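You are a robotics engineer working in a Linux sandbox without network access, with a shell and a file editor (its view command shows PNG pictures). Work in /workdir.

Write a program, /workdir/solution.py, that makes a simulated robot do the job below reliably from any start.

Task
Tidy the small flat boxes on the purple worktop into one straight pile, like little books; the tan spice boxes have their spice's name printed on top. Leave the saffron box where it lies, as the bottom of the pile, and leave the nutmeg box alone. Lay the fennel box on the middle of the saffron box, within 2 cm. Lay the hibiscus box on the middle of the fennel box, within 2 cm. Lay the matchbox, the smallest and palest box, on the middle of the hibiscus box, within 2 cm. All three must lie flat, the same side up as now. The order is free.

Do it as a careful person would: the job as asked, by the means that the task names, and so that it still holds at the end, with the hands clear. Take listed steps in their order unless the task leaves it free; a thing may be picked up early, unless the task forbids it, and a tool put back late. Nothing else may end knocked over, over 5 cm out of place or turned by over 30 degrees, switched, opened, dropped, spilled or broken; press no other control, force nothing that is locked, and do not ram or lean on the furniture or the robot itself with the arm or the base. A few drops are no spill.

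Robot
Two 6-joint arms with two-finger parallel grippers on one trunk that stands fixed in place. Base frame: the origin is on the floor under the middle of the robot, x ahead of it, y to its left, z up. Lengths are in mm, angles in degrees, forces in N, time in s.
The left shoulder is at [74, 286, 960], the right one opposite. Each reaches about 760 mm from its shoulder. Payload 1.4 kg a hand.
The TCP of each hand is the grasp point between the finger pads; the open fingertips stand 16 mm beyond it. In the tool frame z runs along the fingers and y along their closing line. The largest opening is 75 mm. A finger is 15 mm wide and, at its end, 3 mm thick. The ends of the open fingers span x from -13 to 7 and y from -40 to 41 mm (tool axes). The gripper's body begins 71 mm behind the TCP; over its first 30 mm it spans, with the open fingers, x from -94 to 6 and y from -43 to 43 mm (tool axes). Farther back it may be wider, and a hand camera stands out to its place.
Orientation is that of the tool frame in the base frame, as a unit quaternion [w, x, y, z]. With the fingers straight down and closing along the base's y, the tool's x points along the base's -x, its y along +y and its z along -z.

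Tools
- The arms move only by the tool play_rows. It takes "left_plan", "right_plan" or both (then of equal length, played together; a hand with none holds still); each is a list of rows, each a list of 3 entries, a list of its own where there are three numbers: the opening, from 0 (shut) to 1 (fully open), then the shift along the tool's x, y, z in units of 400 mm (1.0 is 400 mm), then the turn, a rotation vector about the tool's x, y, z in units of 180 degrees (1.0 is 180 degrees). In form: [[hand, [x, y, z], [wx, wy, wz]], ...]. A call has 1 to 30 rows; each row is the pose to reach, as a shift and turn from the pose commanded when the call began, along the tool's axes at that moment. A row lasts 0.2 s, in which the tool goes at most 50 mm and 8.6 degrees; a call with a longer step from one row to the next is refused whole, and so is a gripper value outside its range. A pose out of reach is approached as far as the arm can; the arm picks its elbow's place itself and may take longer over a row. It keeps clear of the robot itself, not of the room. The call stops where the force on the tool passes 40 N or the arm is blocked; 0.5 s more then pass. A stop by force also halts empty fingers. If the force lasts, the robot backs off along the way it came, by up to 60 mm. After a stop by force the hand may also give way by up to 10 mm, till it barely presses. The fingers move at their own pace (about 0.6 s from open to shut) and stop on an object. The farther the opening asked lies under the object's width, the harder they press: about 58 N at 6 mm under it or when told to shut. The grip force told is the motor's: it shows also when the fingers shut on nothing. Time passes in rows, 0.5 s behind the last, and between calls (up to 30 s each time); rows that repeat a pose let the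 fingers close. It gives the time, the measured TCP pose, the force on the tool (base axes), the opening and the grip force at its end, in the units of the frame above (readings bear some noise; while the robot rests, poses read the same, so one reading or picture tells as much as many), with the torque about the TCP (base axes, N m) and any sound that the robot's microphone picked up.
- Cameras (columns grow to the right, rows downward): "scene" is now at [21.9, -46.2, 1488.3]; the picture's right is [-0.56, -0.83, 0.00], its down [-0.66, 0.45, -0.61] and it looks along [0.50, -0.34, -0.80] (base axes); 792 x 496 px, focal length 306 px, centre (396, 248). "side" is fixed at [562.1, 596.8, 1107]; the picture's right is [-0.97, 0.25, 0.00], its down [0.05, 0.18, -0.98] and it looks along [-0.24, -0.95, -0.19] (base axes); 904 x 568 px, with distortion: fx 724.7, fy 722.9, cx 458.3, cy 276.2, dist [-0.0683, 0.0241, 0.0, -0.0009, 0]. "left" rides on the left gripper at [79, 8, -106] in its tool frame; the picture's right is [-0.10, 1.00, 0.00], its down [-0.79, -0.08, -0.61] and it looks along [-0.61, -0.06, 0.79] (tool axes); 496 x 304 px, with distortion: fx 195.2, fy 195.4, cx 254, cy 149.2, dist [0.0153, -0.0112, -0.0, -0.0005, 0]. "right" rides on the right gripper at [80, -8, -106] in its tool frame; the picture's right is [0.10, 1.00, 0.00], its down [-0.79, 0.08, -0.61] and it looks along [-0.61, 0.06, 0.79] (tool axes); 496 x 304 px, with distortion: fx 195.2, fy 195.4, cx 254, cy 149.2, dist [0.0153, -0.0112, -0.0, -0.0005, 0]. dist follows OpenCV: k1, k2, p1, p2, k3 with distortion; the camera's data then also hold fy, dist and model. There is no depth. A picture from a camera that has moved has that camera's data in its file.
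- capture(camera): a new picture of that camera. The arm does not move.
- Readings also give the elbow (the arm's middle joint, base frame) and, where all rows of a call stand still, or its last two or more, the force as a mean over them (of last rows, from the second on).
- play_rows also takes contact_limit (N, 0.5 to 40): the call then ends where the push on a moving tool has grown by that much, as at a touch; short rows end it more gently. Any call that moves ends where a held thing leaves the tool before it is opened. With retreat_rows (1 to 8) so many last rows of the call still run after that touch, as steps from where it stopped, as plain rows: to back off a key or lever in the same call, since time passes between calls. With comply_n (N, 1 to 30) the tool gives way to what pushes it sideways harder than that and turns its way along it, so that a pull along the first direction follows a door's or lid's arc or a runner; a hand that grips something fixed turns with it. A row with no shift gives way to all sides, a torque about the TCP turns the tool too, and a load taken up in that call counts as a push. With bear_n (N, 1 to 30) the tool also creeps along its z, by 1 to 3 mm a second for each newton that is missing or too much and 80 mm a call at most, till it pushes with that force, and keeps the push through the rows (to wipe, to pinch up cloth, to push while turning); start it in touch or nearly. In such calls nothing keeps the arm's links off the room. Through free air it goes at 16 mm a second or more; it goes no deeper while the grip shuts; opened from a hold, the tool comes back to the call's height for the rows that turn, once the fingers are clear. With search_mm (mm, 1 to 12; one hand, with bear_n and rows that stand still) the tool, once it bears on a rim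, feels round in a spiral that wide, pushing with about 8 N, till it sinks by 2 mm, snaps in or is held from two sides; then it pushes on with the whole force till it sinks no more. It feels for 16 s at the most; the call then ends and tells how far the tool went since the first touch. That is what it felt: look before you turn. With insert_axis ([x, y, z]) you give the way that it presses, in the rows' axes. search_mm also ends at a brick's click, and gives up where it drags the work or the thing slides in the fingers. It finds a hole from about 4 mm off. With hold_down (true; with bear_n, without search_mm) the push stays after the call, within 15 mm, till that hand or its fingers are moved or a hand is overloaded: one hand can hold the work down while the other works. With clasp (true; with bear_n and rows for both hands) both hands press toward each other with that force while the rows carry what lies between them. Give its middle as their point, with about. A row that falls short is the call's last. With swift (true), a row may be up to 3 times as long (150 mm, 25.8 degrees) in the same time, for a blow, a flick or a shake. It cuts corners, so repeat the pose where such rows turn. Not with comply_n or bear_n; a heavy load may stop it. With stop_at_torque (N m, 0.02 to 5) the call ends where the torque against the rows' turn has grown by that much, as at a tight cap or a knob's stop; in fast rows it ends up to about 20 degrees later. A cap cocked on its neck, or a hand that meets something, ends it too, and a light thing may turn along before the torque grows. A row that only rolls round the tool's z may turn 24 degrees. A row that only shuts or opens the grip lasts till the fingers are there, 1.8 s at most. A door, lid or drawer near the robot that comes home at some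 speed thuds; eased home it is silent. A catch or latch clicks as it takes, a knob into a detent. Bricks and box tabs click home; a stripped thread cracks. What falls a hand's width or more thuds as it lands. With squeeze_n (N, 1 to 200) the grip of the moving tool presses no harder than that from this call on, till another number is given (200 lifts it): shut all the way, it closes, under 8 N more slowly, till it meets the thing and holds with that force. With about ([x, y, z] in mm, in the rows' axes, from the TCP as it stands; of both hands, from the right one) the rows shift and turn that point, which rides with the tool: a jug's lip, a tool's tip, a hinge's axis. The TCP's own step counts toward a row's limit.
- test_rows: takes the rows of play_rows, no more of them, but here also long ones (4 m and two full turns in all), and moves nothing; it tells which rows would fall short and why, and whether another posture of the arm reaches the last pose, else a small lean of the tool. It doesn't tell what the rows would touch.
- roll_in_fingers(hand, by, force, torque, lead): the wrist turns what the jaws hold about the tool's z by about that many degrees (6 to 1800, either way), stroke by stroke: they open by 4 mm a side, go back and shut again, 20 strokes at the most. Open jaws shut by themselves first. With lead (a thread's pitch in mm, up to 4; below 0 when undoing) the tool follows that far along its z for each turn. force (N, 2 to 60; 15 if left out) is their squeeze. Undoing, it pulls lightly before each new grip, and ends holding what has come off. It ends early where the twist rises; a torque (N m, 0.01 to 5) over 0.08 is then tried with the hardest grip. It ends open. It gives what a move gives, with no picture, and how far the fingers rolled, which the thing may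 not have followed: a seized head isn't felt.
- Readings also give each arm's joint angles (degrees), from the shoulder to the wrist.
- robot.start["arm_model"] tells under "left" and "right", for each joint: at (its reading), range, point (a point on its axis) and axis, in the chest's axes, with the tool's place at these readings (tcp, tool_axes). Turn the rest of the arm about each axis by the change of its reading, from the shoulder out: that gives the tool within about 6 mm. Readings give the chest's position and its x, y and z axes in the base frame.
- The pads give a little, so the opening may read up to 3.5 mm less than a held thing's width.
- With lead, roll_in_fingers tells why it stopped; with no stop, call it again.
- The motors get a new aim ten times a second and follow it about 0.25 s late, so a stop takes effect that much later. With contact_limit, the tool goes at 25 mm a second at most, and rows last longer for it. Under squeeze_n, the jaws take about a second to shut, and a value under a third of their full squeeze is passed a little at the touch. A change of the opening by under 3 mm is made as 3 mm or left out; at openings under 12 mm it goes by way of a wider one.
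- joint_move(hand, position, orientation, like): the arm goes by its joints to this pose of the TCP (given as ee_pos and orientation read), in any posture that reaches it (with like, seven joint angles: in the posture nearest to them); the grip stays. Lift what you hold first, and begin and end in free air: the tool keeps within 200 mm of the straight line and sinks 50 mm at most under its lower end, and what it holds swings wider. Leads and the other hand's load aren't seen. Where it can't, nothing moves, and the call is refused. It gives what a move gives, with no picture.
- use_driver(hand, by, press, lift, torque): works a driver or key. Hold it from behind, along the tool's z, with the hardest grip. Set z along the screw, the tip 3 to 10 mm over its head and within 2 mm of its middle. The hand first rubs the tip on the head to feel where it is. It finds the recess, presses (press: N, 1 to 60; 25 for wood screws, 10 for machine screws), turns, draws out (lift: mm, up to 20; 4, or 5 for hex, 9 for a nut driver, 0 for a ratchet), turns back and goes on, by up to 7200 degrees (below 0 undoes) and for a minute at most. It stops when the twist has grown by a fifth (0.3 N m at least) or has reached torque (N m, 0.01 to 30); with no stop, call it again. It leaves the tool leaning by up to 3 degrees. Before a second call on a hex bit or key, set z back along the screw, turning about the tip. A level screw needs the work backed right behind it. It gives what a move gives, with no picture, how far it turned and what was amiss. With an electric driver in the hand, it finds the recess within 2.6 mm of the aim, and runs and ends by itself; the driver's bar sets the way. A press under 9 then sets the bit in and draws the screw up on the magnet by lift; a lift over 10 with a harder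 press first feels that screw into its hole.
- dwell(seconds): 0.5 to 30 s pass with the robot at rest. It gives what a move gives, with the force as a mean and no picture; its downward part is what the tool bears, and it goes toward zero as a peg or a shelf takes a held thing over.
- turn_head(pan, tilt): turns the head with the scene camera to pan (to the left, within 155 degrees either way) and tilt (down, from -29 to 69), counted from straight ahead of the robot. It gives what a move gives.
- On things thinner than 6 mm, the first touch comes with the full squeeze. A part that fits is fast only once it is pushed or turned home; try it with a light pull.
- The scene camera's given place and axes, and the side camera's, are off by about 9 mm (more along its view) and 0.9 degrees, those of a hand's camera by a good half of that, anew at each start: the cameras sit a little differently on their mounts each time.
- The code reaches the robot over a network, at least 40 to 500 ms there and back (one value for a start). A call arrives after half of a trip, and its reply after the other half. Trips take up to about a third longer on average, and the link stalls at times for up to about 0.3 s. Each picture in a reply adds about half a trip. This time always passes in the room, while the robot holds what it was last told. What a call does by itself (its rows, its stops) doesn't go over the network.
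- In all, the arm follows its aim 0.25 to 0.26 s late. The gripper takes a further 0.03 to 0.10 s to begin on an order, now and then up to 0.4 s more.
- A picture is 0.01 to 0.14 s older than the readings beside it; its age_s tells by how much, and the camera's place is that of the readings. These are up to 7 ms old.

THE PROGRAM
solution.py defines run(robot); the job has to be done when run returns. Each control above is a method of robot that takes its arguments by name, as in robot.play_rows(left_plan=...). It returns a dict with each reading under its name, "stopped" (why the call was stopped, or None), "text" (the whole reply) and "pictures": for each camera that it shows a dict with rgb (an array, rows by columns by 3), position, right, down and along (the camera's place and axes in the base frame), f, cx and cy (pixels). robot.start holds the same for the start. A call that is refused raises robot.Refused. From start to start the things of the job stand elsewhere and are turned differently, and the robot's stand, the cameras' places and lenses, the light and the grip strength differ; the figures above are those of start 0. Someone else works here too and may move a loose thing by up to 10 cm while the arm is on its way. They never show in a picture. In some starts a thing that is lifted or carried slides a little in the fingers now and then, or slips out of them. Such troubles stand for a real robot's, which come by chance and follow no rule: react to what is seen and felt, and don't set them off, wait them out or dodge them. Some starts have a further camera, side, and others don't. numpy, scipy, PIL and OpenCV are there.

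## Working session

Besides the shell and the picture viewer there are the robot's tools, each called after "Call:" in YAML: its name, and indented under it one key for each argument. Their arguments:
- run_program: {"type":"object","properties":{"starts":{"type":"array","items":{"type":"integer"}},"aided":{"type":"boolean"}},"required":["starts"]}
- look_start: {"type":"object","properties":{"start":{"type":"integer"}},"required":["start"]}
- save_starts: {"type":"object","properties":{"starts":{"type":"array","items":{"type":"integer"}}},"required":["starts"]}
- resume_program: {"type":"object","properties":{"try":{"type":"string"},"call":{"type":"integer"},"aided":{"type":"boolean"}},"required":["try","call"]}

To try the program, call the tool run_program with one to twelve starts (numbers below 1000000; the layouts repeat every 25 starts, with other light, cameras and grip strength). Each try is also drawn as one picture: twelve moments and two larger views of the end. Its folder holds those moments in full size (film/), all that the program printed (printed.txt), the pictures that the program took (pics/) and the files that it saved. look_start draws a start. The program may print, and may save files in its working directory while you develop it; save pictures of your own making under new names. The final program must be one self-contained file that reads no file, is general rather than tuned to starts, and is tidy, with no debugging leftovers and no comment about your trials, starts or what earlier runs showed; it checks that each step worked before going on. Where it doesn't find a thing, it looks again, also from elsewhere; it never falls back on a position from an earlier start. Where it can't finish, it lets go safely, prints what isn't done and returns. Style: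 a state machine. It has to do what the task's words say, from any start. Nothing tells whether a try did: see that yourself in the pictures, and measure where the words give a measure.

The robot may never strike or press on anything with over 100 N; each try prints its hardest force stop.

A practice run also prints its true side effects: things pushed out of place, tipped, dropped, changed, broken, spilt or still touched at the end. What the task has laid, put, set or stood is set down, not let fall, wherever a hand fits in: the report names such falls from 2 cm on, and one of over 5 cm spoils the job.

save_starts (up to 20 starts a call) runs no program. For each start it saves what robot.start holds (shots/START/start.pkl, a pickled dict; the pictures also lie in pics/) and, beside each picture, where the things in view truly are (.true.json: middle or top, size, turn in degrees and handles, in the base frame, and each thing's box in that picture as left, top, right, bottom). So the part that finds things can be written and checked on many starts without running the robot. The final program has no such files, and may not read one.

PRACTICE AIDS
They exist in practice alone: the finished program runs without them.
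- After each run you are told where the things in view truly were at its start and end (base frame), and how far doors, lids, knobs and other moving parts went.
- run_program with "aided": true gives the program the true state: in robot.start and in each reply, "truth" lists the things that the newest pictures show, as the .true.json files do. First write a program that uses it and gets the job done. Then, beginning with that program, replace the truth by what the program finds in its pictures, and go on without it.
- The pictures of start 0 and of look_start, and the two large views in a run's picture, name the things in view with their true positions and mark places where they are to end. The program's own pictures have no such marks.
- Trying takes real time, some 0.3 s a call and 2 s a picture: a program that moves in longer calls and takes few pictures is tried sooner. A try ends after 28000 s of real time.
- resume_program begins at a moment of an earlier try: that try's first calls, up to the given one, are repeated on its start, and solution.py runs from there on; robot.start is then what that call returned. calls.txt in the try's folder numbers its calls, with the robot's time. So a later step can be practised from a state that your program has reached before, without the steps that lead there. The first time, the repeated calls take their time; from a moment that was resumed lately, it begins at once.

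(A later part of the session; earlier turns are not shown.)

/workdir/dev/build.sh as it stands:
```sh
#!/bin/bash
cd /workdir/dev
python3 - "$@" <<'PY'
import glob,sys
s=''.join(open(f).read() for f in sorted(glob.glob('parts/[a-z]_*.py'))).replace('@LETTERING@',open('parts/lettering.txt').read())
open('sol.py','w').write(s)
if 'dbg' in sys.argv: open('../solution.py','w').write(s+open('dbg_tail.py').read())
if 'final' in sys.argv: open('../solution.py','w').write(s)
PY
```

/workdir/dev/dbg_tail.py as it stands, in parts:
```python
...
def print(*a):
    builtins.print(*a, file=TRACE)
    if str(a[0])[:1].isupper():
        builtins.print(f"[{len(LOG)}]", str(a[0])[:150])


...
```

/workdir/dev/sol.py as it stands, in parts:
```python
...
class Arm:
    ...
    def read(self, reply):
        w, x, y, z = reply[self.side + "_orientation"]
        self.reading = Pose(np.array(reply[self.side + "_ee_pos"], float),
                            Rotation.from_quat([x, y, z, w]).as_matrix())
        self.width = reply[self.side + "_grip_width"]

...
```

```bash
cd /workdir/dev; ./build.sh dbg; cat > lint.py <<'E'
import ast,collections,re,builtins
s=open('sol.py').read(); t=ast.parse(s)
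for i,l in enumerate(s.split('\n'),1):
    if len(l)>120: print('long',i,len(l),l[:60])
    if l!=l.rstrip(): print('trailing',i)
words=collections.Counter(re.findall(r'[A-Za-z_]\w*',s))
for n in ast.walk(t):
    names=[]
    if isinstance(n,(ast.FunctionDef,ast.ClassDef)): names=[n.name]
    if isinstance(n,ast.Name) and isinstance(n.ctx,ast.Store): names=[n.id]
    if isinstance(n,ast.Attribute) and isinstance(n.ctx,ast.Store): names=[n.attr]
    if isinstance(n,ast.alias): names=[n.asname or n.name]
    for m in names:
        if words[m]<2: print('once',m,getattr(n,'lineno',0))
for f in ast.walk(t):
    if isinstance(f,ast.FunctionDef):
        st={n.id for n in ast.walk(f) if isinstance(n,ast.Name) and isinstance(n.ctx,ast.Store)}|{a.arg for a in f.args.args}
        ld={n.id for n in ast.walk(f) if isinstance(n,ast.Name) and isinstance(n.ctx,ast.Load)}
        if st-ld-{'_','self'}: print('unused in',f.name,st-ld-{'_','self'})
        if f.end_lineno-f.lineno>45: print('big',f.name,f.end_lineno-f.lineno)
attrs={n.attr for n in ast.walk(t) if isinstance(n,ast.Attribute) and isinstance(n.ctx,ast.Store)}
used={n.attr for n in ast.walk(t) if isinstance(n,ast.Attribute) and isinstance(n.ctx,ast.Load)}
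print('attrs never read',attrs-used)
E
python3 lint.py; wc sol.py; sed -n 26,58p sol.py | cut -c1-130
```

```text
once __getitem__ 137
once __matmul__ 140
once survey 1146
once choose 1160
once approach 1202
once carry 1253
once set_down 1278
once release 1290
once recover 1305
once put_back 1324
once give_up 1335
big fit_box 59
attrs never read set()
 1348  7614 68411 sol.py
# The printed words in the order of NAMES, as one PNG: each 76 x 28 mm at 3 px/mm, centred on its box.
LETTERING = """
iVBORw0KGgoAAAANSUhEUgAAAOQAAAGkAQAAAAAJA7T4AAAH7klEQVRo3u3aT24kJxcAcFBFYROFC0QmR/i2kazmAjlEjpClF60u
LC9m+d0guUmE5cUs5whhNBfA8mKQQoq8B1Txp6raPZNJlEUzatvTP1H/ePCAbkKu5RPKoPt3qCt/S/hbwK9geZho8ISwiRBLvoo6
wv+lIiE4EcIQgiI8KKh+EzVMrWoigqYejwcnCQFUFzVwEjPrgDpWaskYbKWqURd1Sudla4UXqMiqG/VZU10rO6WBwSsp1wLUELhr
ochgB0/xX0hH5ppDxaLUD46Wuqoo3IEh0+DIVJS1ehosOdGgLlL48UetzJBDrfTZFj2AytdU7ym04aIQONSs9ONZfTFJDb5XK1+p
q+4I9f59VretNrXgtFJVKYTGoO+KHkH5vZnVtOprHSCQmD7OCu2b1GX1i8I5HGuUQl9AhYuDEMKYTHqXe0qICmEuwlT0mHQMiqnb
qi80Kjo1jbKguTqs9DYp7VQnPSSFjsD1qerdrQoDQ0KtGvUmK6/VSRXbyIisLCvcrx+s0L1CpflJmtivBF102FT+S60utyCcJ+lv
28qSTjuKfcGyRaWSalEb1ST9Ft45wAXNkTPY2AdzXRGVVxr77ys6JFWtUhfHjUWZOUJfa9QvqjkoqzSOVzhSxvYTulaoN7FFuR87
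jePkrBArqG5Pla/1FMdnS6Z5fIaeZFxuwUXDPPI7eNcXxbyw6NTqGHNKVsxPLvb+fF4Z8xE8zRTODpSau6IswP/JIYfzKg/66+zg
Wl4t9AUiP0BgHgn5mWKEDW/CLcyR8gAMI1yAoIYIdYOHvAG9Y5qnWKATvIIC9bOGtSrQKetwVs/Wbc47LBp2VRcNlyvrtT6yZ/Fp
GFTVKfxm2OmKWvLjoja9KjVlsnqpWlT9j6nZU/ePqUe15/Qjqt7QP1E/7NX1Ud2enkDff5668ypBrd9Q16jtFOfyRTEftQqpQ4Ca
U1S/oeqT1dVqe03RDspR5a5qOPJnKkMVu2pwevWwrX5X8e+i9XPG0Sy274DKn9o2wrpJ7Weoq5R16ua4og71w07UXaIvOwq9AaZe
YU/Dl9f0JGEVDYuJL6v5vBIb61/VGDlEoI4pcnzTj3BiOCtmDcwFleqVqlY5qox6f7EOf0PzkRmq+PLqkvJF00ojXZW6g4UkTFC5
YdWzupZryStwuyxbaAoNWM8emR5x7hU350bcCOEaZi1pXQ2jOijuu+DmHE4OcNsqmKK4XeZxcw63LFBFsHXdONuA6VVcgqO6Wqek
LKtcKUuqNjRE1TwrnmqtIvXVLbVSC3hFHSo9wdTbc8MNLHgN6pTXoVGPsIT08AyMhJePS+lGpQJlsPRnWU+1ildVMS3jgpVDX79d
KTTRomRDT2TQ55SQHdVFfafkNTW7KpMes05rtUVDq/CccXLvs4465wWKbURjbFRqy5xhjhxd1DeaZsCLytBonD37SnWnKdJJjmez
0rAoz32hnJfEaJ3VdddMZNCzDq3iQUVRmuN5Vtw/KUrGSuFJgtJgFuVT1/qEyKJDq3FHx8xtRGijscF5UbJWZouOK4U58KKyVnaZ
0vOqzyn2I6FJ3uePirtQnoFCH7Sg6vuViqwnIu5trfGOhEJlUV173lmh75+I7FVEhZGBmzHqoVcYN3CDbiTjfTNunMgImsYrLdUI
LXRqxjro3RbMjlo+wkq6bsGkuM0L46SMW6wbGsfYpFtjLI7PAnRzBI5juwAZ69E7zCM/btBhP5Ct+pJTGEiTU2LGmfMR9uM5H/W5
zGLQY7fYy4OjmvPgtVzLtVzLtVxc/rfz9QDDlYBxe5io/oZD2mhGX2YhRd2HiYcHcwPTmWC3VIQncyPDY6dOwCQQpuxRVZ4fFZU6
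fv7InvAzxfihTq9MHWnW5pqZlzoYUEjrhw0d9TOow0+TIPv7tdpZYdHd3u80PlaqujsK4fGPSmV7zeHjY3BRzUH0Hy+x31+eUOGa
02eorb77kBTv90AGdez07bNn6sQ+oOIEo9a3T2/1kUHCB4W5zLPv9J06MBXbCH50rfAmaW7frgWHh4f/k++YwtjA1h/1Zgh9jz++
vvawa7mWa/lPlkGRb8hPhKqRMNyf/S4vLNJgyA25iV8sCLCyggVGIGP8jlna/uCwaqSOsPeLxk3evFkLKlGf4c33QVHIGbDEomkb
GL/LtKHxu3JbikfW7Kzi4i+qT1f1KSpCGt9ntVF1UrXSH4KhSR/gUmx6WHzKCqsxircStxCkYZ3iFwMX1YvKrCTVxVQ1qpSiq7pb
GoqSYGbNWbZWWqvbUJY0kPQZPkx6NhSu+6dOVaPkEtUb6tcK57W9vtPV/Z5RhR/TdPrG1EdOSrc01Z22VZE/Lf8Vn1PRh5WGqVJb
juwsFxhXO+p6vbflyM6JpG6tUPdupa7Wm1llig21ral7X6yK2Fn9oseoJurtrchPo9V05KjxSe7p1OipOi+qr1UfZHlWRWWuK+Vy
Ve6QFHcj12pvjrOSfGQpyVJX3C16SipCVrhm4TbU9wqHPXQK510rL+p2lCfl59WK3Pfnq4oBvqsMVXSqWtWNwt/ToiN+x7lRPSsM
QqPKCiulPE4OleKEGp8VMzE2iMjfGEz6AikE+m9SHL19jmdUGaKSonmvD7eaUUldF7cL3aJiQ22lU6tszimovNdhUbgFhtfQqVo0
rgDxmgedrnnOoQyfN+794fasHTTH/Kvn/JsKrj2+ajYF3dmEf53z9OUv02H6FBqcJJAAAAAASUVORK5CYII=
"""
WORD_SCALE = 3
WORDS = dict(zip(NAMES, np.split(cv2.imdecode(
```

Call:
run_program:
  starts: [201,202,203,204,205,207,209,211,212,213,225,231]
  aided: true

```text
start 201: the program ran to its end; ended at 167 s after 102 calls; force stops 0; side effects: none; picture: runs/029_start201/film.png
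truly, at the start (base frame, mm): fennel box middle [451.0, 41.0, 833.0], turned -90.0 degrees; saffron box middle [580.0, 260.0, 833.0], turned -19.0 degrees; hibiscus box middle [398.0, 211.0, 833.0], turned -90.0 degrees; matchbox middle [476.0, 152.0, 832.0], turned -164.0 degrees; nutmeg box middle [640.0, 155.0, 833.0], turned -90.0 degrees
truly, at the end (base frame, mm): fennel box middle [578.0, 259.0, 849.0], turned -17.0 degrees; saffron box middle [578.0, 254.0, 833.0], turned -17.0 degrees; hibiscus box middle [576.0, 258.0, 865.0], turned -17.0 degrees; matchbox middle [573.0, 260.0, 880.0], turned 163.0 degrees; oven knob middle [322.0, 718.0, 734.0], turned to 0.0 degrees (shut 0.0, open 210.0)
truly, parts that move: oven knob turns from 0 (shut) to 210 (open) degrees: 0 at the start, 0 to 0 on the way, 0 at the end; cooker gas valve turns from 0 (shut) to 90 (open) degrees: 0 at the start, 0 to 0 on the way, 0 at the end; left corner cupboard door turns from 0 (shut) to 100 (open) degrees: 0 at the start, 0 to 0 on the way, 0 at the end
[36] The fennel box lies 4 mm from the middle of the saffron box.
[66] The hibiscus box lies 4 mm from the middle of the fennel box.
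[102] The matchbox lies 3 mm from the middle of the hibiscus box.
[102] The pile is done.
calls 102 clock 166.7 setbacks 0 detours 0

start 202: the program ran to its end; ended at 153 s after 106 calls; force stops 0; side effects: none; picture: runs/029_start202/film.png
truly, at the start (base frame, mm): fennel box middle [359.0, 89.0, 833.0], turned -90.0 degrees; saffron box middle [537.0, 122.0, 833.0], turned -35.0 degrees; hibiscus box middle [424.0, 402.0, 833.0], turned -90.0 degrees; matchbox middle [439.0, 260.0, 832.0], turned 158.0 degrees; nutmeg box middle [590.0, 222.0, 833.0], turned -90.0 degrees
truly, at the end (base frame, mm): fennel box middle [535.0, 118.0, 849.0], turned -36.0 degrees; saffron box middle [538.0, 122.0, 833.0], turned -36.0 degrees; hibiscus box middle [532.0, 111.0, 865.0], turned 144.0 degrees; matchbox middle [529.0, 106.0, 880.0], turned 144.0 degrees; nutmeg box middle [590.0, 222.0, 833.0], turned -90.0 degrees; oven knob middle [271.0, 768.0, 734.0], turned to 0.0 degrees (shut 0.0, open 210.0)
truly, parts that move: middle corner cupboard door turns from 0 (shut) to 100 (open) degrees: 0 at the start, 0 to 0 on the way, 0 at the end; cooker gas valve turns from 0 (shut) to 90 (open) degrees: 0 at the start, 0 to 0 on the way, 0 at the end; oven knob turns from 0 (shut) to 210 (open) degrees: 0 at the start, 0 to 0 on the way, 0 at the end; left corner cupboard door turns from 0 (shut) to 100 (open) degrees: 0 at the start, 0 to 0 on the way, 0 at the end
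[37] The fennel box lies 8 mm from the middle of the saffron box.
[73] The hibiscus box lies 10 mm from the middle of the fennel box.
[106] The matchbox lies 8 mm from the middle of the hibiscus box.
[106] The pile is done.
calls 106 clock 152.4 setbacks 0 detours 0

start 203: the program ran to its end; ended at 210 s after 123 calls; force stops 0; side effects: none; picture: runs/029_start203/film.png
truly, at the start (base frame, mm): fennel box middle [417.0, -196.0, 833.0], turned -90.0 degrees; saffron box middle [515.0, -132.0, 833.0], turned -153.0 degrees; hibiscus box middle [427.0, 89.0, 833.0], turned -90.0 degrees; matchbox middle [411.0, -27.0, 832.0], turned 65.0 degrees; nutmeg box middle [590.0, 22.0, 833.0], turned -90.0 degrees
truly, at the end (base frame, mm): fennel box middle [514.0, -129.0, 849.0], turned 27.0 degrees; saffron box middle [516.0, -132.0, 833.0], turned -154.0 degrees; hibiscus box middle [515.0, -132.0, 865.0], turned -153.0 degrees; matchbox middle [520.0, -134.0, 880.0], turned 27.0 degrees
truly, parts that move: oven knob turns from 0 (shut) to 210 (open) degrees: 0 at the start, 0 to 0 on the way, 0 at the end; middle corner cupboard door turns from 0 (shut) to 100 (open) degrees: 0 at the start, 0 to 0 on the way, 0 at the end
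[39] The fennel box lies 6 mm from the middle of the saffron box.
[78] The hibiscus box lies 4 mm from the middle of the fennel box.
[84] GRIP: the matchbox is no longer where it was
[123] The matchbox lies 4 mm from the middle of the hibiscus box.
[123] The pile is done.
calls 123 clock 209.1 setbacks 1 detours 0

start 204: the program ran to its end; ended at 183 s after 121 calls; force stops 0; side effects: none; picture: runs/029_start204/film.png
truly, at the start (base frame, mm): fennel box middle [439.0, -231.0, 833.0], turned -90.0 degrees; saffron box middle [480.0, -94.0, 833.0], turned -69.0 degrees; hibiscus box middle [489.0, 11.0, 833.0], turned -90.0 degrees; matchbox middle [406.0, 6.0, 832.0], turned 0.0 degrees; nutmeg box middle [640.0, -88.0, 833.0], turned -90.0 degrees
truly, at the end (base frame, mm): fennel box middle [478.0, -91.0, 849.0], turned -70.0 degrees; saffron box middle [480.0, -94.0, 833.0], turned -69.0 degrees; hibiscus box middle [479.0, -94.0, 865.0], turned -70.0 degrees; matchbox middle [480.0, -96.0, 880.0], turned 110.0 degrees; oven knob middle [322.0, 718.0, 734.0], turned to 0.0 degrees (shut 0.0, open 210.0)
truly, parts that move: oven knob turns from 0 (shut) to 210 (open) degrees: 0 at the start, 0 to 0 on the way, 0 at the end
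[40] The fennel box lies 4 mm from the middle of the saffron box.
[76] The hibiscus box lies 2 mm from the middle of the fennel box.
[78] APPROACH: the matchbox is not where it was seen
[121] The matchbox lies 4 mm from the middle of the hibiscus box.
[121] The pile is done.
calls 121 clock 182.5 setbacks 1 detours 0

start 205: the program ran to its end; ended at 160 s after 100 calls; force stops 0; side effects: none; picture: runs/029_start205/film.png
truly, at the start (base frame, mm): fennel box middle [547.0, -407.0, 833.0], turned -90.0 degrees; saffron box middle [534.0, -152.0, 833.0], turned -85.0 degrees; hibiscus box middle [379.0, -45.0, 833.0], turned -90.0 degrees; matchbox middle [453.0, -168.0, 832.0], turned 133.0 degrees; nutmeg box middle [640.0, -150.0, 833.0], turned -90.0 degrees
truly, at the end (base frame, mm): fennel box middle [532.0, -150.0, 849.0], turned 96.0 degrees; saffron box middle [535.0, -152.0, 833.0], turned -84.0 degrees; hibiscus box middle [533.0, -153.0, 865.0], turned 96.0 degrees; matchbox middle [534.0, -152.0, 880.0], turned 94.0 degrees; oven knob middle [322.0, 718.0, 734.0], turned to 0.0 degrees (shut 0.0, open 210.0)
truly, parts that move: oven knob turns from 0 (shut) to 210 (open) degrees: 0 at the start, 0 to 0 on the way, 0 at the end; middle corner cupboard door turns from 0 (shut) to 100 (open) degrees: 0 at the start, 0 to 0 on the way, 0 at the end
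[37] The fennel box lies 3 mm from the middle of the saffron box.
[70] The hibiscus box lies 2 mm from the middle of the fennel box.
[100] The matchbox lies 3 mm from the middle of the hibiscus box.
[100] The pile is done.
calls 100 clock 159.8 setbacks 0 detours 0

start 207: the program ran to its end; ended at 155 s after 107 calls; force stops 0; side effects: none; picture: runs/029_start207/film.png
truly, at the start (base frame, mm): fennel box middle [567.0, -146.0, 833.0], turned -90.0 degrees; saffron box middle [509.0, -29.0, 833.0], turned 178.0 degrees; hibiscus box middle [424.0, 226.0, 833.0], turned -90.0 degrees; matchbox middle [422.0, 74.0, 832.0], turned 155.0 degrees
truly, at the end (base frame, mm): fennel box middle [509.0, -33.0, 849.0], turned 180.0 degrees; saffron box middle [510.0, -29.0, 833.0], turned 178.0 degrees; hibiscus box middle [507.0, -33.0, 865.0], turned 0.0 degrees; matchbox middle [509.0, -35.0, 880.0], turned -180.0 degrees
truly, parts that move: oven knob turns from 0 (shut) to 210 (open) degrees: 0 at the start, 0 to 0 on the way, 0 at the end; left corner cupboard door turns from 0 (shut) to 100 (open) degrees: 0 at the start, 0 to 0 on the way, 0 at the end; middle corner cupboard door turns from 0 (shut) to 100 (open) degrees: 0 at the start, 0 to 0 on the way, 0 at the end
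[39] The fennel box lies 4 mm from the middle of the saffron box.
[73] The hibiscus box lies 3 mm from the middle of the fennel box.
[107] The matchbox lies 5 mm from the middle of the hibiscus box.
[107] The pile is done.
calls 107 clock 154.7 setbacks 0 detours 0

start 209: the program ran to its end; ended at 181 s after 106 calls; force stops 0; side effects: none; picture: runs/029_start209/film.png
truly, at the start (base frame, mm): fennel box middle [536.0, -177.0, 833.0], turned -90.0 degrees; saffron box middle [546.0, 31.0, 833.0], turned -175.0 degrees; hibiscus box middle [486.0, 270.0, 833.0], turned -90.0 degrees; matchbox middle [401.0, 33.0, 832.0], turned -112.0 degrees; nutmeg box middle [695.0, 80.0, 833.0], turned -90.0 degrees
truly, at the end (base frame, mm): fennel box middle [548.0, 29.0, 849.0], turned -175.0 degrees; saffron box middle [547.0, 31.0, 833.0], turned -174.0 degrees; hibiscus box middle [546.0, 27.0, 865.0], turned -175.0 degrees; matchbox middle [548.0, 29.0, 880.0], turned 6.0 degrees; oven knob middle [322.0, 768.0, 734.0], turned to 0.0 degrees (shut 0.0, open 210.0)
truly, parts that move: oven knob turns from 0 (shut) to 210 (open) degrees: 0 at the start, 0 to 0 on the way, 0 at the end; cooker gas valve turns from 0 (shut) to 90 (open) degrees: 0 at the start, 0 to 0 on the way, 0 at the end; middle corner cupboard door turns from 0 (shut) to 100 (open) degrees: 0 at the start, 0 to 0 on the way, 0 at the end
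[44] The fennel box lies 0 mm from the middle of the saffron box.
[74] The hibiscus box lies 4 mm from the middle of the fennel box.
[106] The matchbox lies 0 mm from the middle of the hibiscus box.
[106] The pile is done.
calls 106 clock 180.2 setbacks 0 detours 0

start 211: the program ran to its end; ended at 152 s after 105 calls; force stops 0; side effects: none; picture: runs/029_start211/film.png
truly, at the start (base frame, mm): fennel box middle [498.0, -128.0, 833.0], turned -90.0 degrees; saffron box middle [492.0, 50.0, 833.0], turned -17.0 degrees; hibiscus box middle [561.0, 183.0, 833.0], turned -90.0 degrees; matchbox middle [382.0, 100.0, 832.0], turned -75.0 degrees; nutmeg box middle [640.0, 75.0, 833.0], turned -90.0 degrees
truly, at the end (base frame, mm): fennel box middle [491.0, 48.0, 849.0], turned 164.0 degrees; saffron box middle [493.0, 50.0, 833.0], turned -16.0 degrees; hibiscus box middle [492.0, 46.0, 865.0], turned -15.0 degrees; matchbox middle [494.0, 48.0, 880.0], turned -14.0 degrees; oven knob middle [322.0, 668.0, 734.0], turned to 0.0 degrees (shut 0.0, open 210.0); front right burner knob middle [322.0, 755.0, 734.0], turned to 0.0 degrees (shut 0.0, open 160.0)
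truly, parts that move: oven knob turns from 0 (shut) to 210 (open) degrees: 0 at the start, 0 to 0 on the way, 0 at the end; front right burner knob turns from 0 (shut) to 160 (open) degrees: 0 at the start, 0 to 0 on the way, 0 at the end; middle corner cupboard door turns from 0 (shut) to 100 (open) degrees: 0 at the start, 0 to 0 on the way, 0 at the end; cooker gas valve turns from 0 (shut) to 90 (open) degrees: 0 at the start, 0 to 0 on the way, 0 at the end
[39] The fennel box lies 3 mm from the middle of the saffron box.
[70] The hibiscus box lies 2 mm from the middle of the fennel box.
[105] The matchbox lies 2 mm from the middle of the hibiscus box.
[105] The pile is done.
calls 105 clock 152.4 setbacks 0 detours 0

start 212: the program ran to its end; ended at 155 s after 110 calls; force stops 0; side effects: none; picture: runs/029_start212/film.png
truly, at the start (base frame, mm): fennel box middle [461.0, -193.0, 833.0], turned -90.0 degrees; saffron box middle [610.0, -289.0, 833.0], turned -117.0 degrees; hibiscus box middle [516.0, 27.0, 833.0], turned -90.0 degrees; matchbox middle [404.0, -90.0, 832.0], turned 66.0 degrees; nutmeg box middle [640.0, -183.0, 833.0], turned -90.0 degrees
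truly, at the end (base frame, mm): fennel box middle [612.0, -290.0, 849.0], turned -115.0 degrees; saffron box middle [611.0, -288.0, 833.0], turned -117.0 degrees; hibiscus box middle [611.0, -295.0, 865.0], turned -115.0 degrees; matchbox middle [613.0, -297.0, 880.0], turned 64.0 degrees; oven knob middle [322.0, 668.0, 734.0], turned to 0.0 degrees (shut 0.0, open 210.0); front right burner knob middle [322.0, 755.0, 734.0], turned to 0.0 degrees (shut 0.0, open 160.0)
truly, parts that move: front right burner knob turns from 0 (shut) to 160 (open) degrees: 0 at the start, 0 to 0 on the way, 0 at the end; oven knob turns from 0 (shut) to 210 (open) degrees: 0 at the start, 0 to 0 on the way, 0 at the end; middle corner cupboard door turns from 0 (shut) to 100 (open) degrees: 0 at the start, 0 to 0 on the way, 0 at the end; cooker gas valve turns from 0 (shut) to 90 (open) degrees: 0 at the start, 0 to 0 on the way, 0 at the end
[41] The fennel box lies 0 mm from the middle of the saffron box.
[79] The hibiscus box lies 0 mm from the middle of the fennel box.
[110] The matchbox lies 5 mm from the middle of the hibiscus box.
[110] The pile is done.
calls 110 clock 154.9 setbacks 0 detours 0

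start 213: the program ran to its end; ended at 171 s after 118 calls; force stops 0; side effects: none; picture: runs/029_start213/film.png
truly, at the start (base frame, mm): fennel box middle [411.0, -46.0, 833.0], turned -90.0 degrees; saffron box middle [541.0, 180.0, 833.0], turned -34.0 degrees; hibiscus box middle [544.0, 409.0, 833.0], turned -90.0 degrees; matchbox middle [476.0, 277.0, 832.0], turned -91.0 degrees; nutmeg box middle [640.0, 205.0, 833.0], turned -90.0 degrees
truly, at the end (base frame, mm): fennel box middle [543.0, 179.0, 849.0], turned -33.0 degrees; saffron box middle [542.0, 179.0, 833.0], turned -34.0 degrees; hibiscus box middle [540.0, 177.0, 865.0], turned 146.0 degrees; matchbox middle [538.0, 175.0, 880.0], turned 146.0 degrees; oven knob middle [322.0, 718.0, 734.0], turned to 0.0 degrees (shut 0.0, open 210.0)
truly, parts that move: oven knob turns from 0 (shut) to 210 (open) degrees: 0 at the start, 0 to 0 on the way, 0 at the end; middle corner cupboard door turns from 0 (shut) to 100 (open) degrees: 0 at the start, 0 to 0 on the way, 0 at the end; cooker gas valve turns from 0 (shut) to 90 (open) degrees: 0 at the start, 0 to 0 on the way, 0 at the end
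[51] The fennel box lies 3 mm from the middle of the saffron box.
[83] The hibiscus box lies 3 mm from the middle of the fennel box.
[118] The matchbox lies 5 mm from the middle of the hibiscus box.
[118] The pile is done.
calls 118 clock 170.3 setbacks 0 detours 0

start 225: the program ran to its end; ended at 161 s after 99 calls; force stops 0; side effects: none; picture: runs/029_start225/film.png
truly, at the start (base frame, mm): fennel box middle [606.0, -332.0, 833.0], turned -90.0 degrees; saffron box middle [576.0, -67.0, 833.0], turned -2.0 degrees; hibiscus box middle [463.0, -3.0, 833.0], turned -90.0 degrees; matchbox middle [448.0, -164.0, 832.0], turned -15.0 degrees; nutmeg box middle [690.0, -92.0, 833.0], turned -90.0 degrees
truly, at the end (base frame, mm): fennel box middle [577.0, -68.0, 849.0], turned -2.0 degrees; saffron box middle [577.0, -67.0, 833.0], turned -2.0 degrees; hibiscus box middle [579.0, -73.0, 865.0], turned 177.0 degrees; matchbox middle [581.0, -76.0, 880.0], turned -3.0 degrees; oven knob middle [372.0, 718.0, 734.0], turned to 0.0 degrees (shut 0.0, open 210.0)
truly, parts that move: oven knob turns from 0 (shut) to 210 (open) degrees: 0 at the start, 0 to 0 on the way, 0 at the end; middle corner cupboard door turns from 0 (shut) to 100 (open) degrees: 0 at the start, 0 to 0 on the way, 0 at the end
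[36] The fennel box lies 3 mm from the middle of the saffron box.
[65] The hibiscus box lies 5 mm from the middle of the fennel box.
[99] The matchbox lies 4 mm from the middle of the hibiscus box.
[99] The pile is done.
calls 99 clock 160.7 setbacks 0 detours 0

start 231: the program ran to its end; ended at 199 s after 105 calls; force stops 0; side effects: none; picture: runs/029_start231/film.png
truly, at the start (base frame, mm): fennel box middle [600.0, -101.0, 833.0], turned -90.0 degrees; saffron box middle [569.0, 24.0, 833.0], turned 9.0 degrees; hibiscus box middle [522.0, 181.0, 833.0], turned -90.0 degrees; matchbox middle [432.0, 82.0, 832.0], turned 99.0 degrees; nutmeg box middle [679.0, 30.0, 833.0], turned -90.0 degrees
truly, at the end (base frame, mm): fennel box middle [572.0, 22.0, 849.0], turned -171.0 degrees; saffron box middle [570.0, 24.0, 833.0], turned 9.0 degrees; hibiscus box middle [571.0, 20.0, 865.0], turned 10.0 degrees; matchbox middle [572.0, 14.0, 880.0], turned 9.0 degrees; oven knob middle [322.0, 718.0, 734.0], turned to 0.0 degrees (shut 0.0, open 210.0)
truly, parts that move: oven knob turns from 0 (shut) to 210 (open) degrees: 0 at the start, 0 to 0 on the way, 0 at the end; cooker gas valve turns from 0 (shut) to 90 (open) degrees: 0 at the start, 0 to 0 on the way, 0 at the end
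[37] The fennel box lies 4 mm from the middle of the saffron box.
[72] The hibiscus box lies 4 mm from the middle of the fennel box.
[105] The matchbox lies 10 mm from the middle of the hibiscus box.
[105] The pile is done.
calls 105 clock 198.1 setbacks 0 detours 0
```

```bash
cd /workdir/dev; grep -n "TRUTH" ../runs/029_start201/trace.txt | cut -c1-150; awk '/== carry/{f=1} f' ../runs/029_start201/trace.txt | head -36 | cut -c1-190; echo ------; awk '/== aim/{n++} n==2' ../runs/029_start202/trace.txt | head -34 | cut -c1-190
```

```text
48:      TRUTH fennel box [579.0, 264.0, 849.0] -> [576.0, 259.0, 849.0] yaw -17.0 tilt 0
49:      TRUTH saffron box [580.0, 260.0, 833.0] -> [577.0, 254.0, 833.0] yaw -17.0 tilt 0
162:      TRUTH matchbox [573.0, 260.0, 882.0] -> [573.0, 260.0, 880.0] yaw 163.0 tilt 0
== carry t=31.2
     20 t36 l n15 hand [567.9 160.7 895. ] [-19.2  21.1  -0.3] lag [-0.9 -1.7  3. ] [ 0.  -0.4 -0.8] m [ 27.7 121. ] w 58.3 F [-7.3, 1.7, -1.9] 
== aim t=36.0
      find fenn pic 20 score 0.94 rim 0.90 in tool [-8.  -0.3 15.8] vs expected [ 0.1 -0.3 -0.1] yaw 0.4 tilt 0.2
      find saff pic 20 score 0.99 rim 1.00 in tool [26.9 99.9 56.7] vs expected [ 1.2 -2.7 -1.2] yaw 0.2 tilt 0.2
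      corr [16.3 -3.1  4.9] [-0.8 -2.6 -0.5] hand [566.9 163.8 896. ] [-19.5  20.9  -0.2] mount [-3.3 -2.5  0.1]
      corr [16.3 -3.1  4.9] [-0.8 -2.6 -0.5] hand [566.9 163.8 896. ] [-19.5  20.9  -0.2] mount [-3.3 -2.5  0.1]
     22 t40 l n 7 hand [585.5 265.2 884.9] [-17.3  19.5  -0.4] lag [ 0.6 -0.1  4.6] [-0.1 -0.4  0.3] m [ 24.3 209.8] w 58.3 F [0.4, -1.7, 0.9] 
== set_down t=39.5
      find fenn pic 22 score 0.95 rim 0.76 in tool [-8.1 -0.4 15.9] vs expected [ 0.1 -0.4 -0.1] yaw 0.3 tilt 0.1
     24 t42 l n 2 hand [583.1 264.8 870.8] [-18.1  19.   -0. ] lag [-0.2  1.   0.4] [0.2 0.2 0.4] m [ 27.7 208.4] w 58.3 F [1.3, -0.4, 0.4] 
     25 t43 l n 2 hand [583.1 264.  863.3] [-18.2  19.2   0. ] lag [-0.3  0.9  2.4] [0.2 0.  0.3] m [ 31.7 208.4] w 58.3 F [-1.2, 0.8, 0.3] 
     26 t44 l n 1 hand [584.4 264.2 861.2] [-18.2  19.6  -0. ] lag [0.8 1.2 4.3] [-0.  -0.3  0.3] m [ 33.9 208.5] w 58.3 F [5.3, 0.3, 1.2] 
     27 t45 l n 1 hand [585.1 263.3 860.8] [-18.3  20.1   0.2] lag [2.2 0.6 7.9] [ 0.  -0.9  0.2] m [ 35.7 208.6] w 58.3 F [6.3, -0.4, 3.1] 
     28 t46 l n 1 hand [585.2 263.7 860.4] [-18.2  20.6   0.2] lag [ 3.6  0.6 11.5] [-0.1 -1.4  0.3] m [ 38.  208.5] w 58.3 F [8.4, -0.9, 4.8] 
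     29 t47 l n 3 hand [585.3 264.4 860.6] [-18.2  20.6   0.2] lag [ 0.1  0.7 -0.8] [-0. -0. -0.] m [ 37.  208.6] w 58.3 F [-0.6, 0.8, -0.3] 
== release t=47.4
      TRUTH fennel box [579.0, 264.0, 849.0] -> [576.0, 259.0, 849.0] yaw -17.0 tilt 0
      TRUTH saffron box [580.0, 260.0, 833.0] -> [577.0, 254.0, 833.0] yaw -17.0 tilt 0
     30 t49 l n 1 hand [585.5 264.5 860.8] [-18.2  20.6   0.2] lag [ 0.3  0.8 -0.6] [-0. -0. -0.] m [ 37. 209.] w 75.0 F [-0.7, 0.3, 0.0] 
     31 t50 l n 5 hand [584.4 265.1 897.8] [-18.1  19.7  -0.1] lag [-0.8  1.4 -8.6] [0.  0.9 0.1] m [ 22. 209.] w 75.0 F [-3.4, 0.3, -1.7] 
     32 t52 l n 2 hand [585.6 263.5 906. ] [-18.3  20.5   0.2] lag [-0.7  0.4 -8.4] [ 0.  1. -0.] m [ 21.8 208.9] w 75.0 F [7.5, 0.6, 0.4] 
     33 t53 l n 1 hand [585.6 263.8 906.8] [-18.3  20.6   0.2] lag [-0.7  0.7 -7.6] [ 0.   0.9 -0. ] m [ 21.8 208.9] w 75.0 F [6.1, 0.1, 0.8] 
== survey t=52.7
     34 t57 l n17 hand [ 253.9  439.7 1006.3] [29.8  1.3 -0.4] lag [ 3.2  0.4 -1.3] [ 0.3 -0.4 -0.3] m [ 15.7 208.9] w 75.0 F [3.2, 1.8, 1.2] 
   fennel box [591.2 258.7 849. ] -16.4 0.88
   hibiscus box [412.2 208.1 833. ] -89.6 0.77
   matchbox [490.5 149.5 832. ] -163.4 0.82
   nutmeg box [657.  155.2 833. ] -89.4 0.85
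   saffron box [595.5 259.4 833. ] -17.9 False
== choose t=58.3
  overhang 6.2 offset [-3.7 -0.7] true [-1.  5.] support moved [-0.6 -0. ]
The fennel box lies 4 mm from the middle of the saffron box.
  PLAN hibiscus box left cost 3.6 w 60.0 pick [412.1 219.6 845.7] [-89.6  20.    0. ] in box [-11.5   0.   12.7] [-0. 20.  0.] -> fennel box [591.2 258.7 865. ] -16
== approach t=58.3
     37 t68 l n25 hand [409.5 220.6 906.5] [-88.8  20.3   0. ] lag [0.6 1.5 4.6] [ 0.  -0.4  0.6] m [16.  81.1] w 75.0 F [-0.4, 0.3, 1.0] 
------
== aim t=84.1
      find hibi pic 55 score 0.95 rim 0.70 in tool [-1.7  0.  13.7] vs expected [ 0.3 -0.   0.2] yaw 0.3 tilt 1.0
      find fenn pic 55 score 0.98 rim 0.68 in tool [13.  55.  65.2] vs expected [  7.8 -19.9  -3.9] yaw -0.0 tilt 4.7
      corr [20.3 17.5 -5.2] [ 2.4  4.9 -1.1] hand [514.8  71.9 910.8] [-35.5  13.3   4.6] mount [-3.9  7.4 -1.2]
      corr [20.3 17.5 -5.2] [ 2.4  4.9 -1.1] hand [514.8  71.9 910.8] [-35.5  13.3   4.6] mount [-3.9  7.4 -1.2]
     57 t87 l n 5 hand [548.9 120.9 899.3] [-36.4  14.8  -0.9] lag [ 1.  -0.5  3. ] [-0.1 -0.5  0.4] m [ 30.9 210.8] w 58.3 F [1.0, 0.2, 0.8] 
== set_down t=87.2
      find hibi pic 57 score 0.94 rim 0.69 in tool [-2.  -0.1 14. ] vs expected [-0.3  0.1 -0.3] yaw 0.3 tilt 0.7
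     59 t89 l n 2 hand [545.4 123.1 886.3] [-36.3  13.6  -1. ] lag [-1.1 -0.4 -2.7] [0.4 0.4 0.1] m [ 34.  210.9] w 58.3 F [-1.9, 0.6, -1.0] 
     60 t90 l n 1 hand [547.5 122.9 884.9] [-36.4  14.1  -0.9] lag [-1.  -0.5 -5.9] [ 0.6  1.  -0.1] m [ 37.8 211.4] w 58.3 F [8.3, -4.0, 0.3] 
     61 t91 l n 2 hand [548.7 121.9 878.9] [-36.4  14.3  -0.9] lag [ 0.2 -1.5 -5.1] [ 0.4  0.8 -0.1] m [ 39.1 211.3] w 58.3 F [6.2, -2.5, 2.0] 
     62 t92 l n 1 hand [548.7 122.1 878.4] [-36.4  14.9  -0.8] lag [ 1.1 -2.  -1.6] [ 0.2  0.2 -0.1] m [ 42.8 211.3] w 58.3 F [6.8, -3.6, 1.9] 
     63 t92 l n 1 hand [548.6 122.6 878.4] [-36.4  15.1  -0.7] lag [ 1.8 -2.1  2.4] [ 0.1  0.  -0.1] m [ 45.1 211.2] w 58.3 F [7.8, -3.6, 4.7] 
     64 t93 l n 1 hand [548.2 122.6 878.5] [-36.3  15.6  -0.5] lag [ 2.2 -2.4  6.5] [-0.1 -0.5 -0. ] m [ 47.2 211.2] w 58.3 F [7.7, -3.6, 3.4] 
     65 t94 l n 1 hand [548.  122.4 877.9] [-36.4  16.   -0.4] lag [ 2.5 -2.8  9.9] [-0.1 -0.9 -0.1] m [ 49.1 211.2] w 58.3 F [7.2, -3.3, 4.8] 
     66 t95 l n 1 hand [548.2 122.5 877.6] [-36.4  16.2  -0.4] lag [ 3.1 -3.1 13.6] [-0.3 -1.1 -0.1] m [ 50.9 211.2] w 58.3 F [6.6, -2.5, 7.2] 
     67 t96 l n 4 hand [547.4 122.8 879.6] [-36.4  16.2  -0.6] lag [-0.8  0.3  1. ] [-0.1  0.1 -0. ] m [ 46.8 211.2] w 58.3 F [-11.4, 3.5, -1.9] 
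== release t=96.5
     68 t98 l n 1 hand [547.9 122.2 880. ] [-36.4  16.3  -0.6] lag [-0.3 -0.3  1.4] [-0.1  0.  -0. ] m [ 46.8 211.3] w 74.9 F [-2.8, 1.1, -0.8] 
     69 t99 l n 5 hand [549.7 121.8 928. ] [-36.4  17.1  -0.4] lag [ 1.5 -0.7  4.4] [-0.5 -0.7  0. ] m [ 29.3 211.3] w 74.9 F [-7.3, 3.5, -1.7] 
     70 t100 l n 1 hand [549.7 121.8 928. ] [-36.4  17.1  -0.4] lag [ 1.5 -0.7  4.4] [-0.5 -0.7  0. ] m [ 29.3 211.3] w 74.9 F [-7.3, 2.7, -1.9] 
== survey t=99.8
     71 t104 l n19 hand [249.4 442.7 994.6] [29.5 -0.3  1.2] lag [ 0.9  2.  -1. ] [ 0.4  0.1 -0.4] m [ 20.8 211.4] w 74.9 F [2.1, 1.1, -1.1] 
   fennel box [551.6 119.5 849. ] -35.8 False
   hibiscus box [548.7 112.5 865. ] 144.1 0.83
   matchbox [454.4 265.2 832. ] 159.2 0.9
   nutmeg box [611.1 226.9 833. ] -90.4 0.79
   saffron box [557.9 125.  833. ] -35.3 False
== choose t=105.3
  overhang 3.4 offset [-3.1 -9.9] true [-3. -7.] support moved [0.2 2.9]
The hibiscus box lies 10 mm from the middle of the fennel box.
  PLAN matchbox left cost 2.3 w 36.0 pick [450.5 266.7 845.6] [-20.8  15.    0. ] in box [ 4.1 -0.  13.6] [180.  15.   0.] -> hibiscus box [548.7 112.5 880. ] 144
== approach t=105.3
     74 t114 l n13 hand [451.1 266.2 907.5] [-19.8  15.7  -0.2] lag [1.4 1.5 5.9] [-0.1 -0.5  0.6] m [ 22.2 213.7] w 74.9 F [1.1, -0.4, 2.0] 
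```

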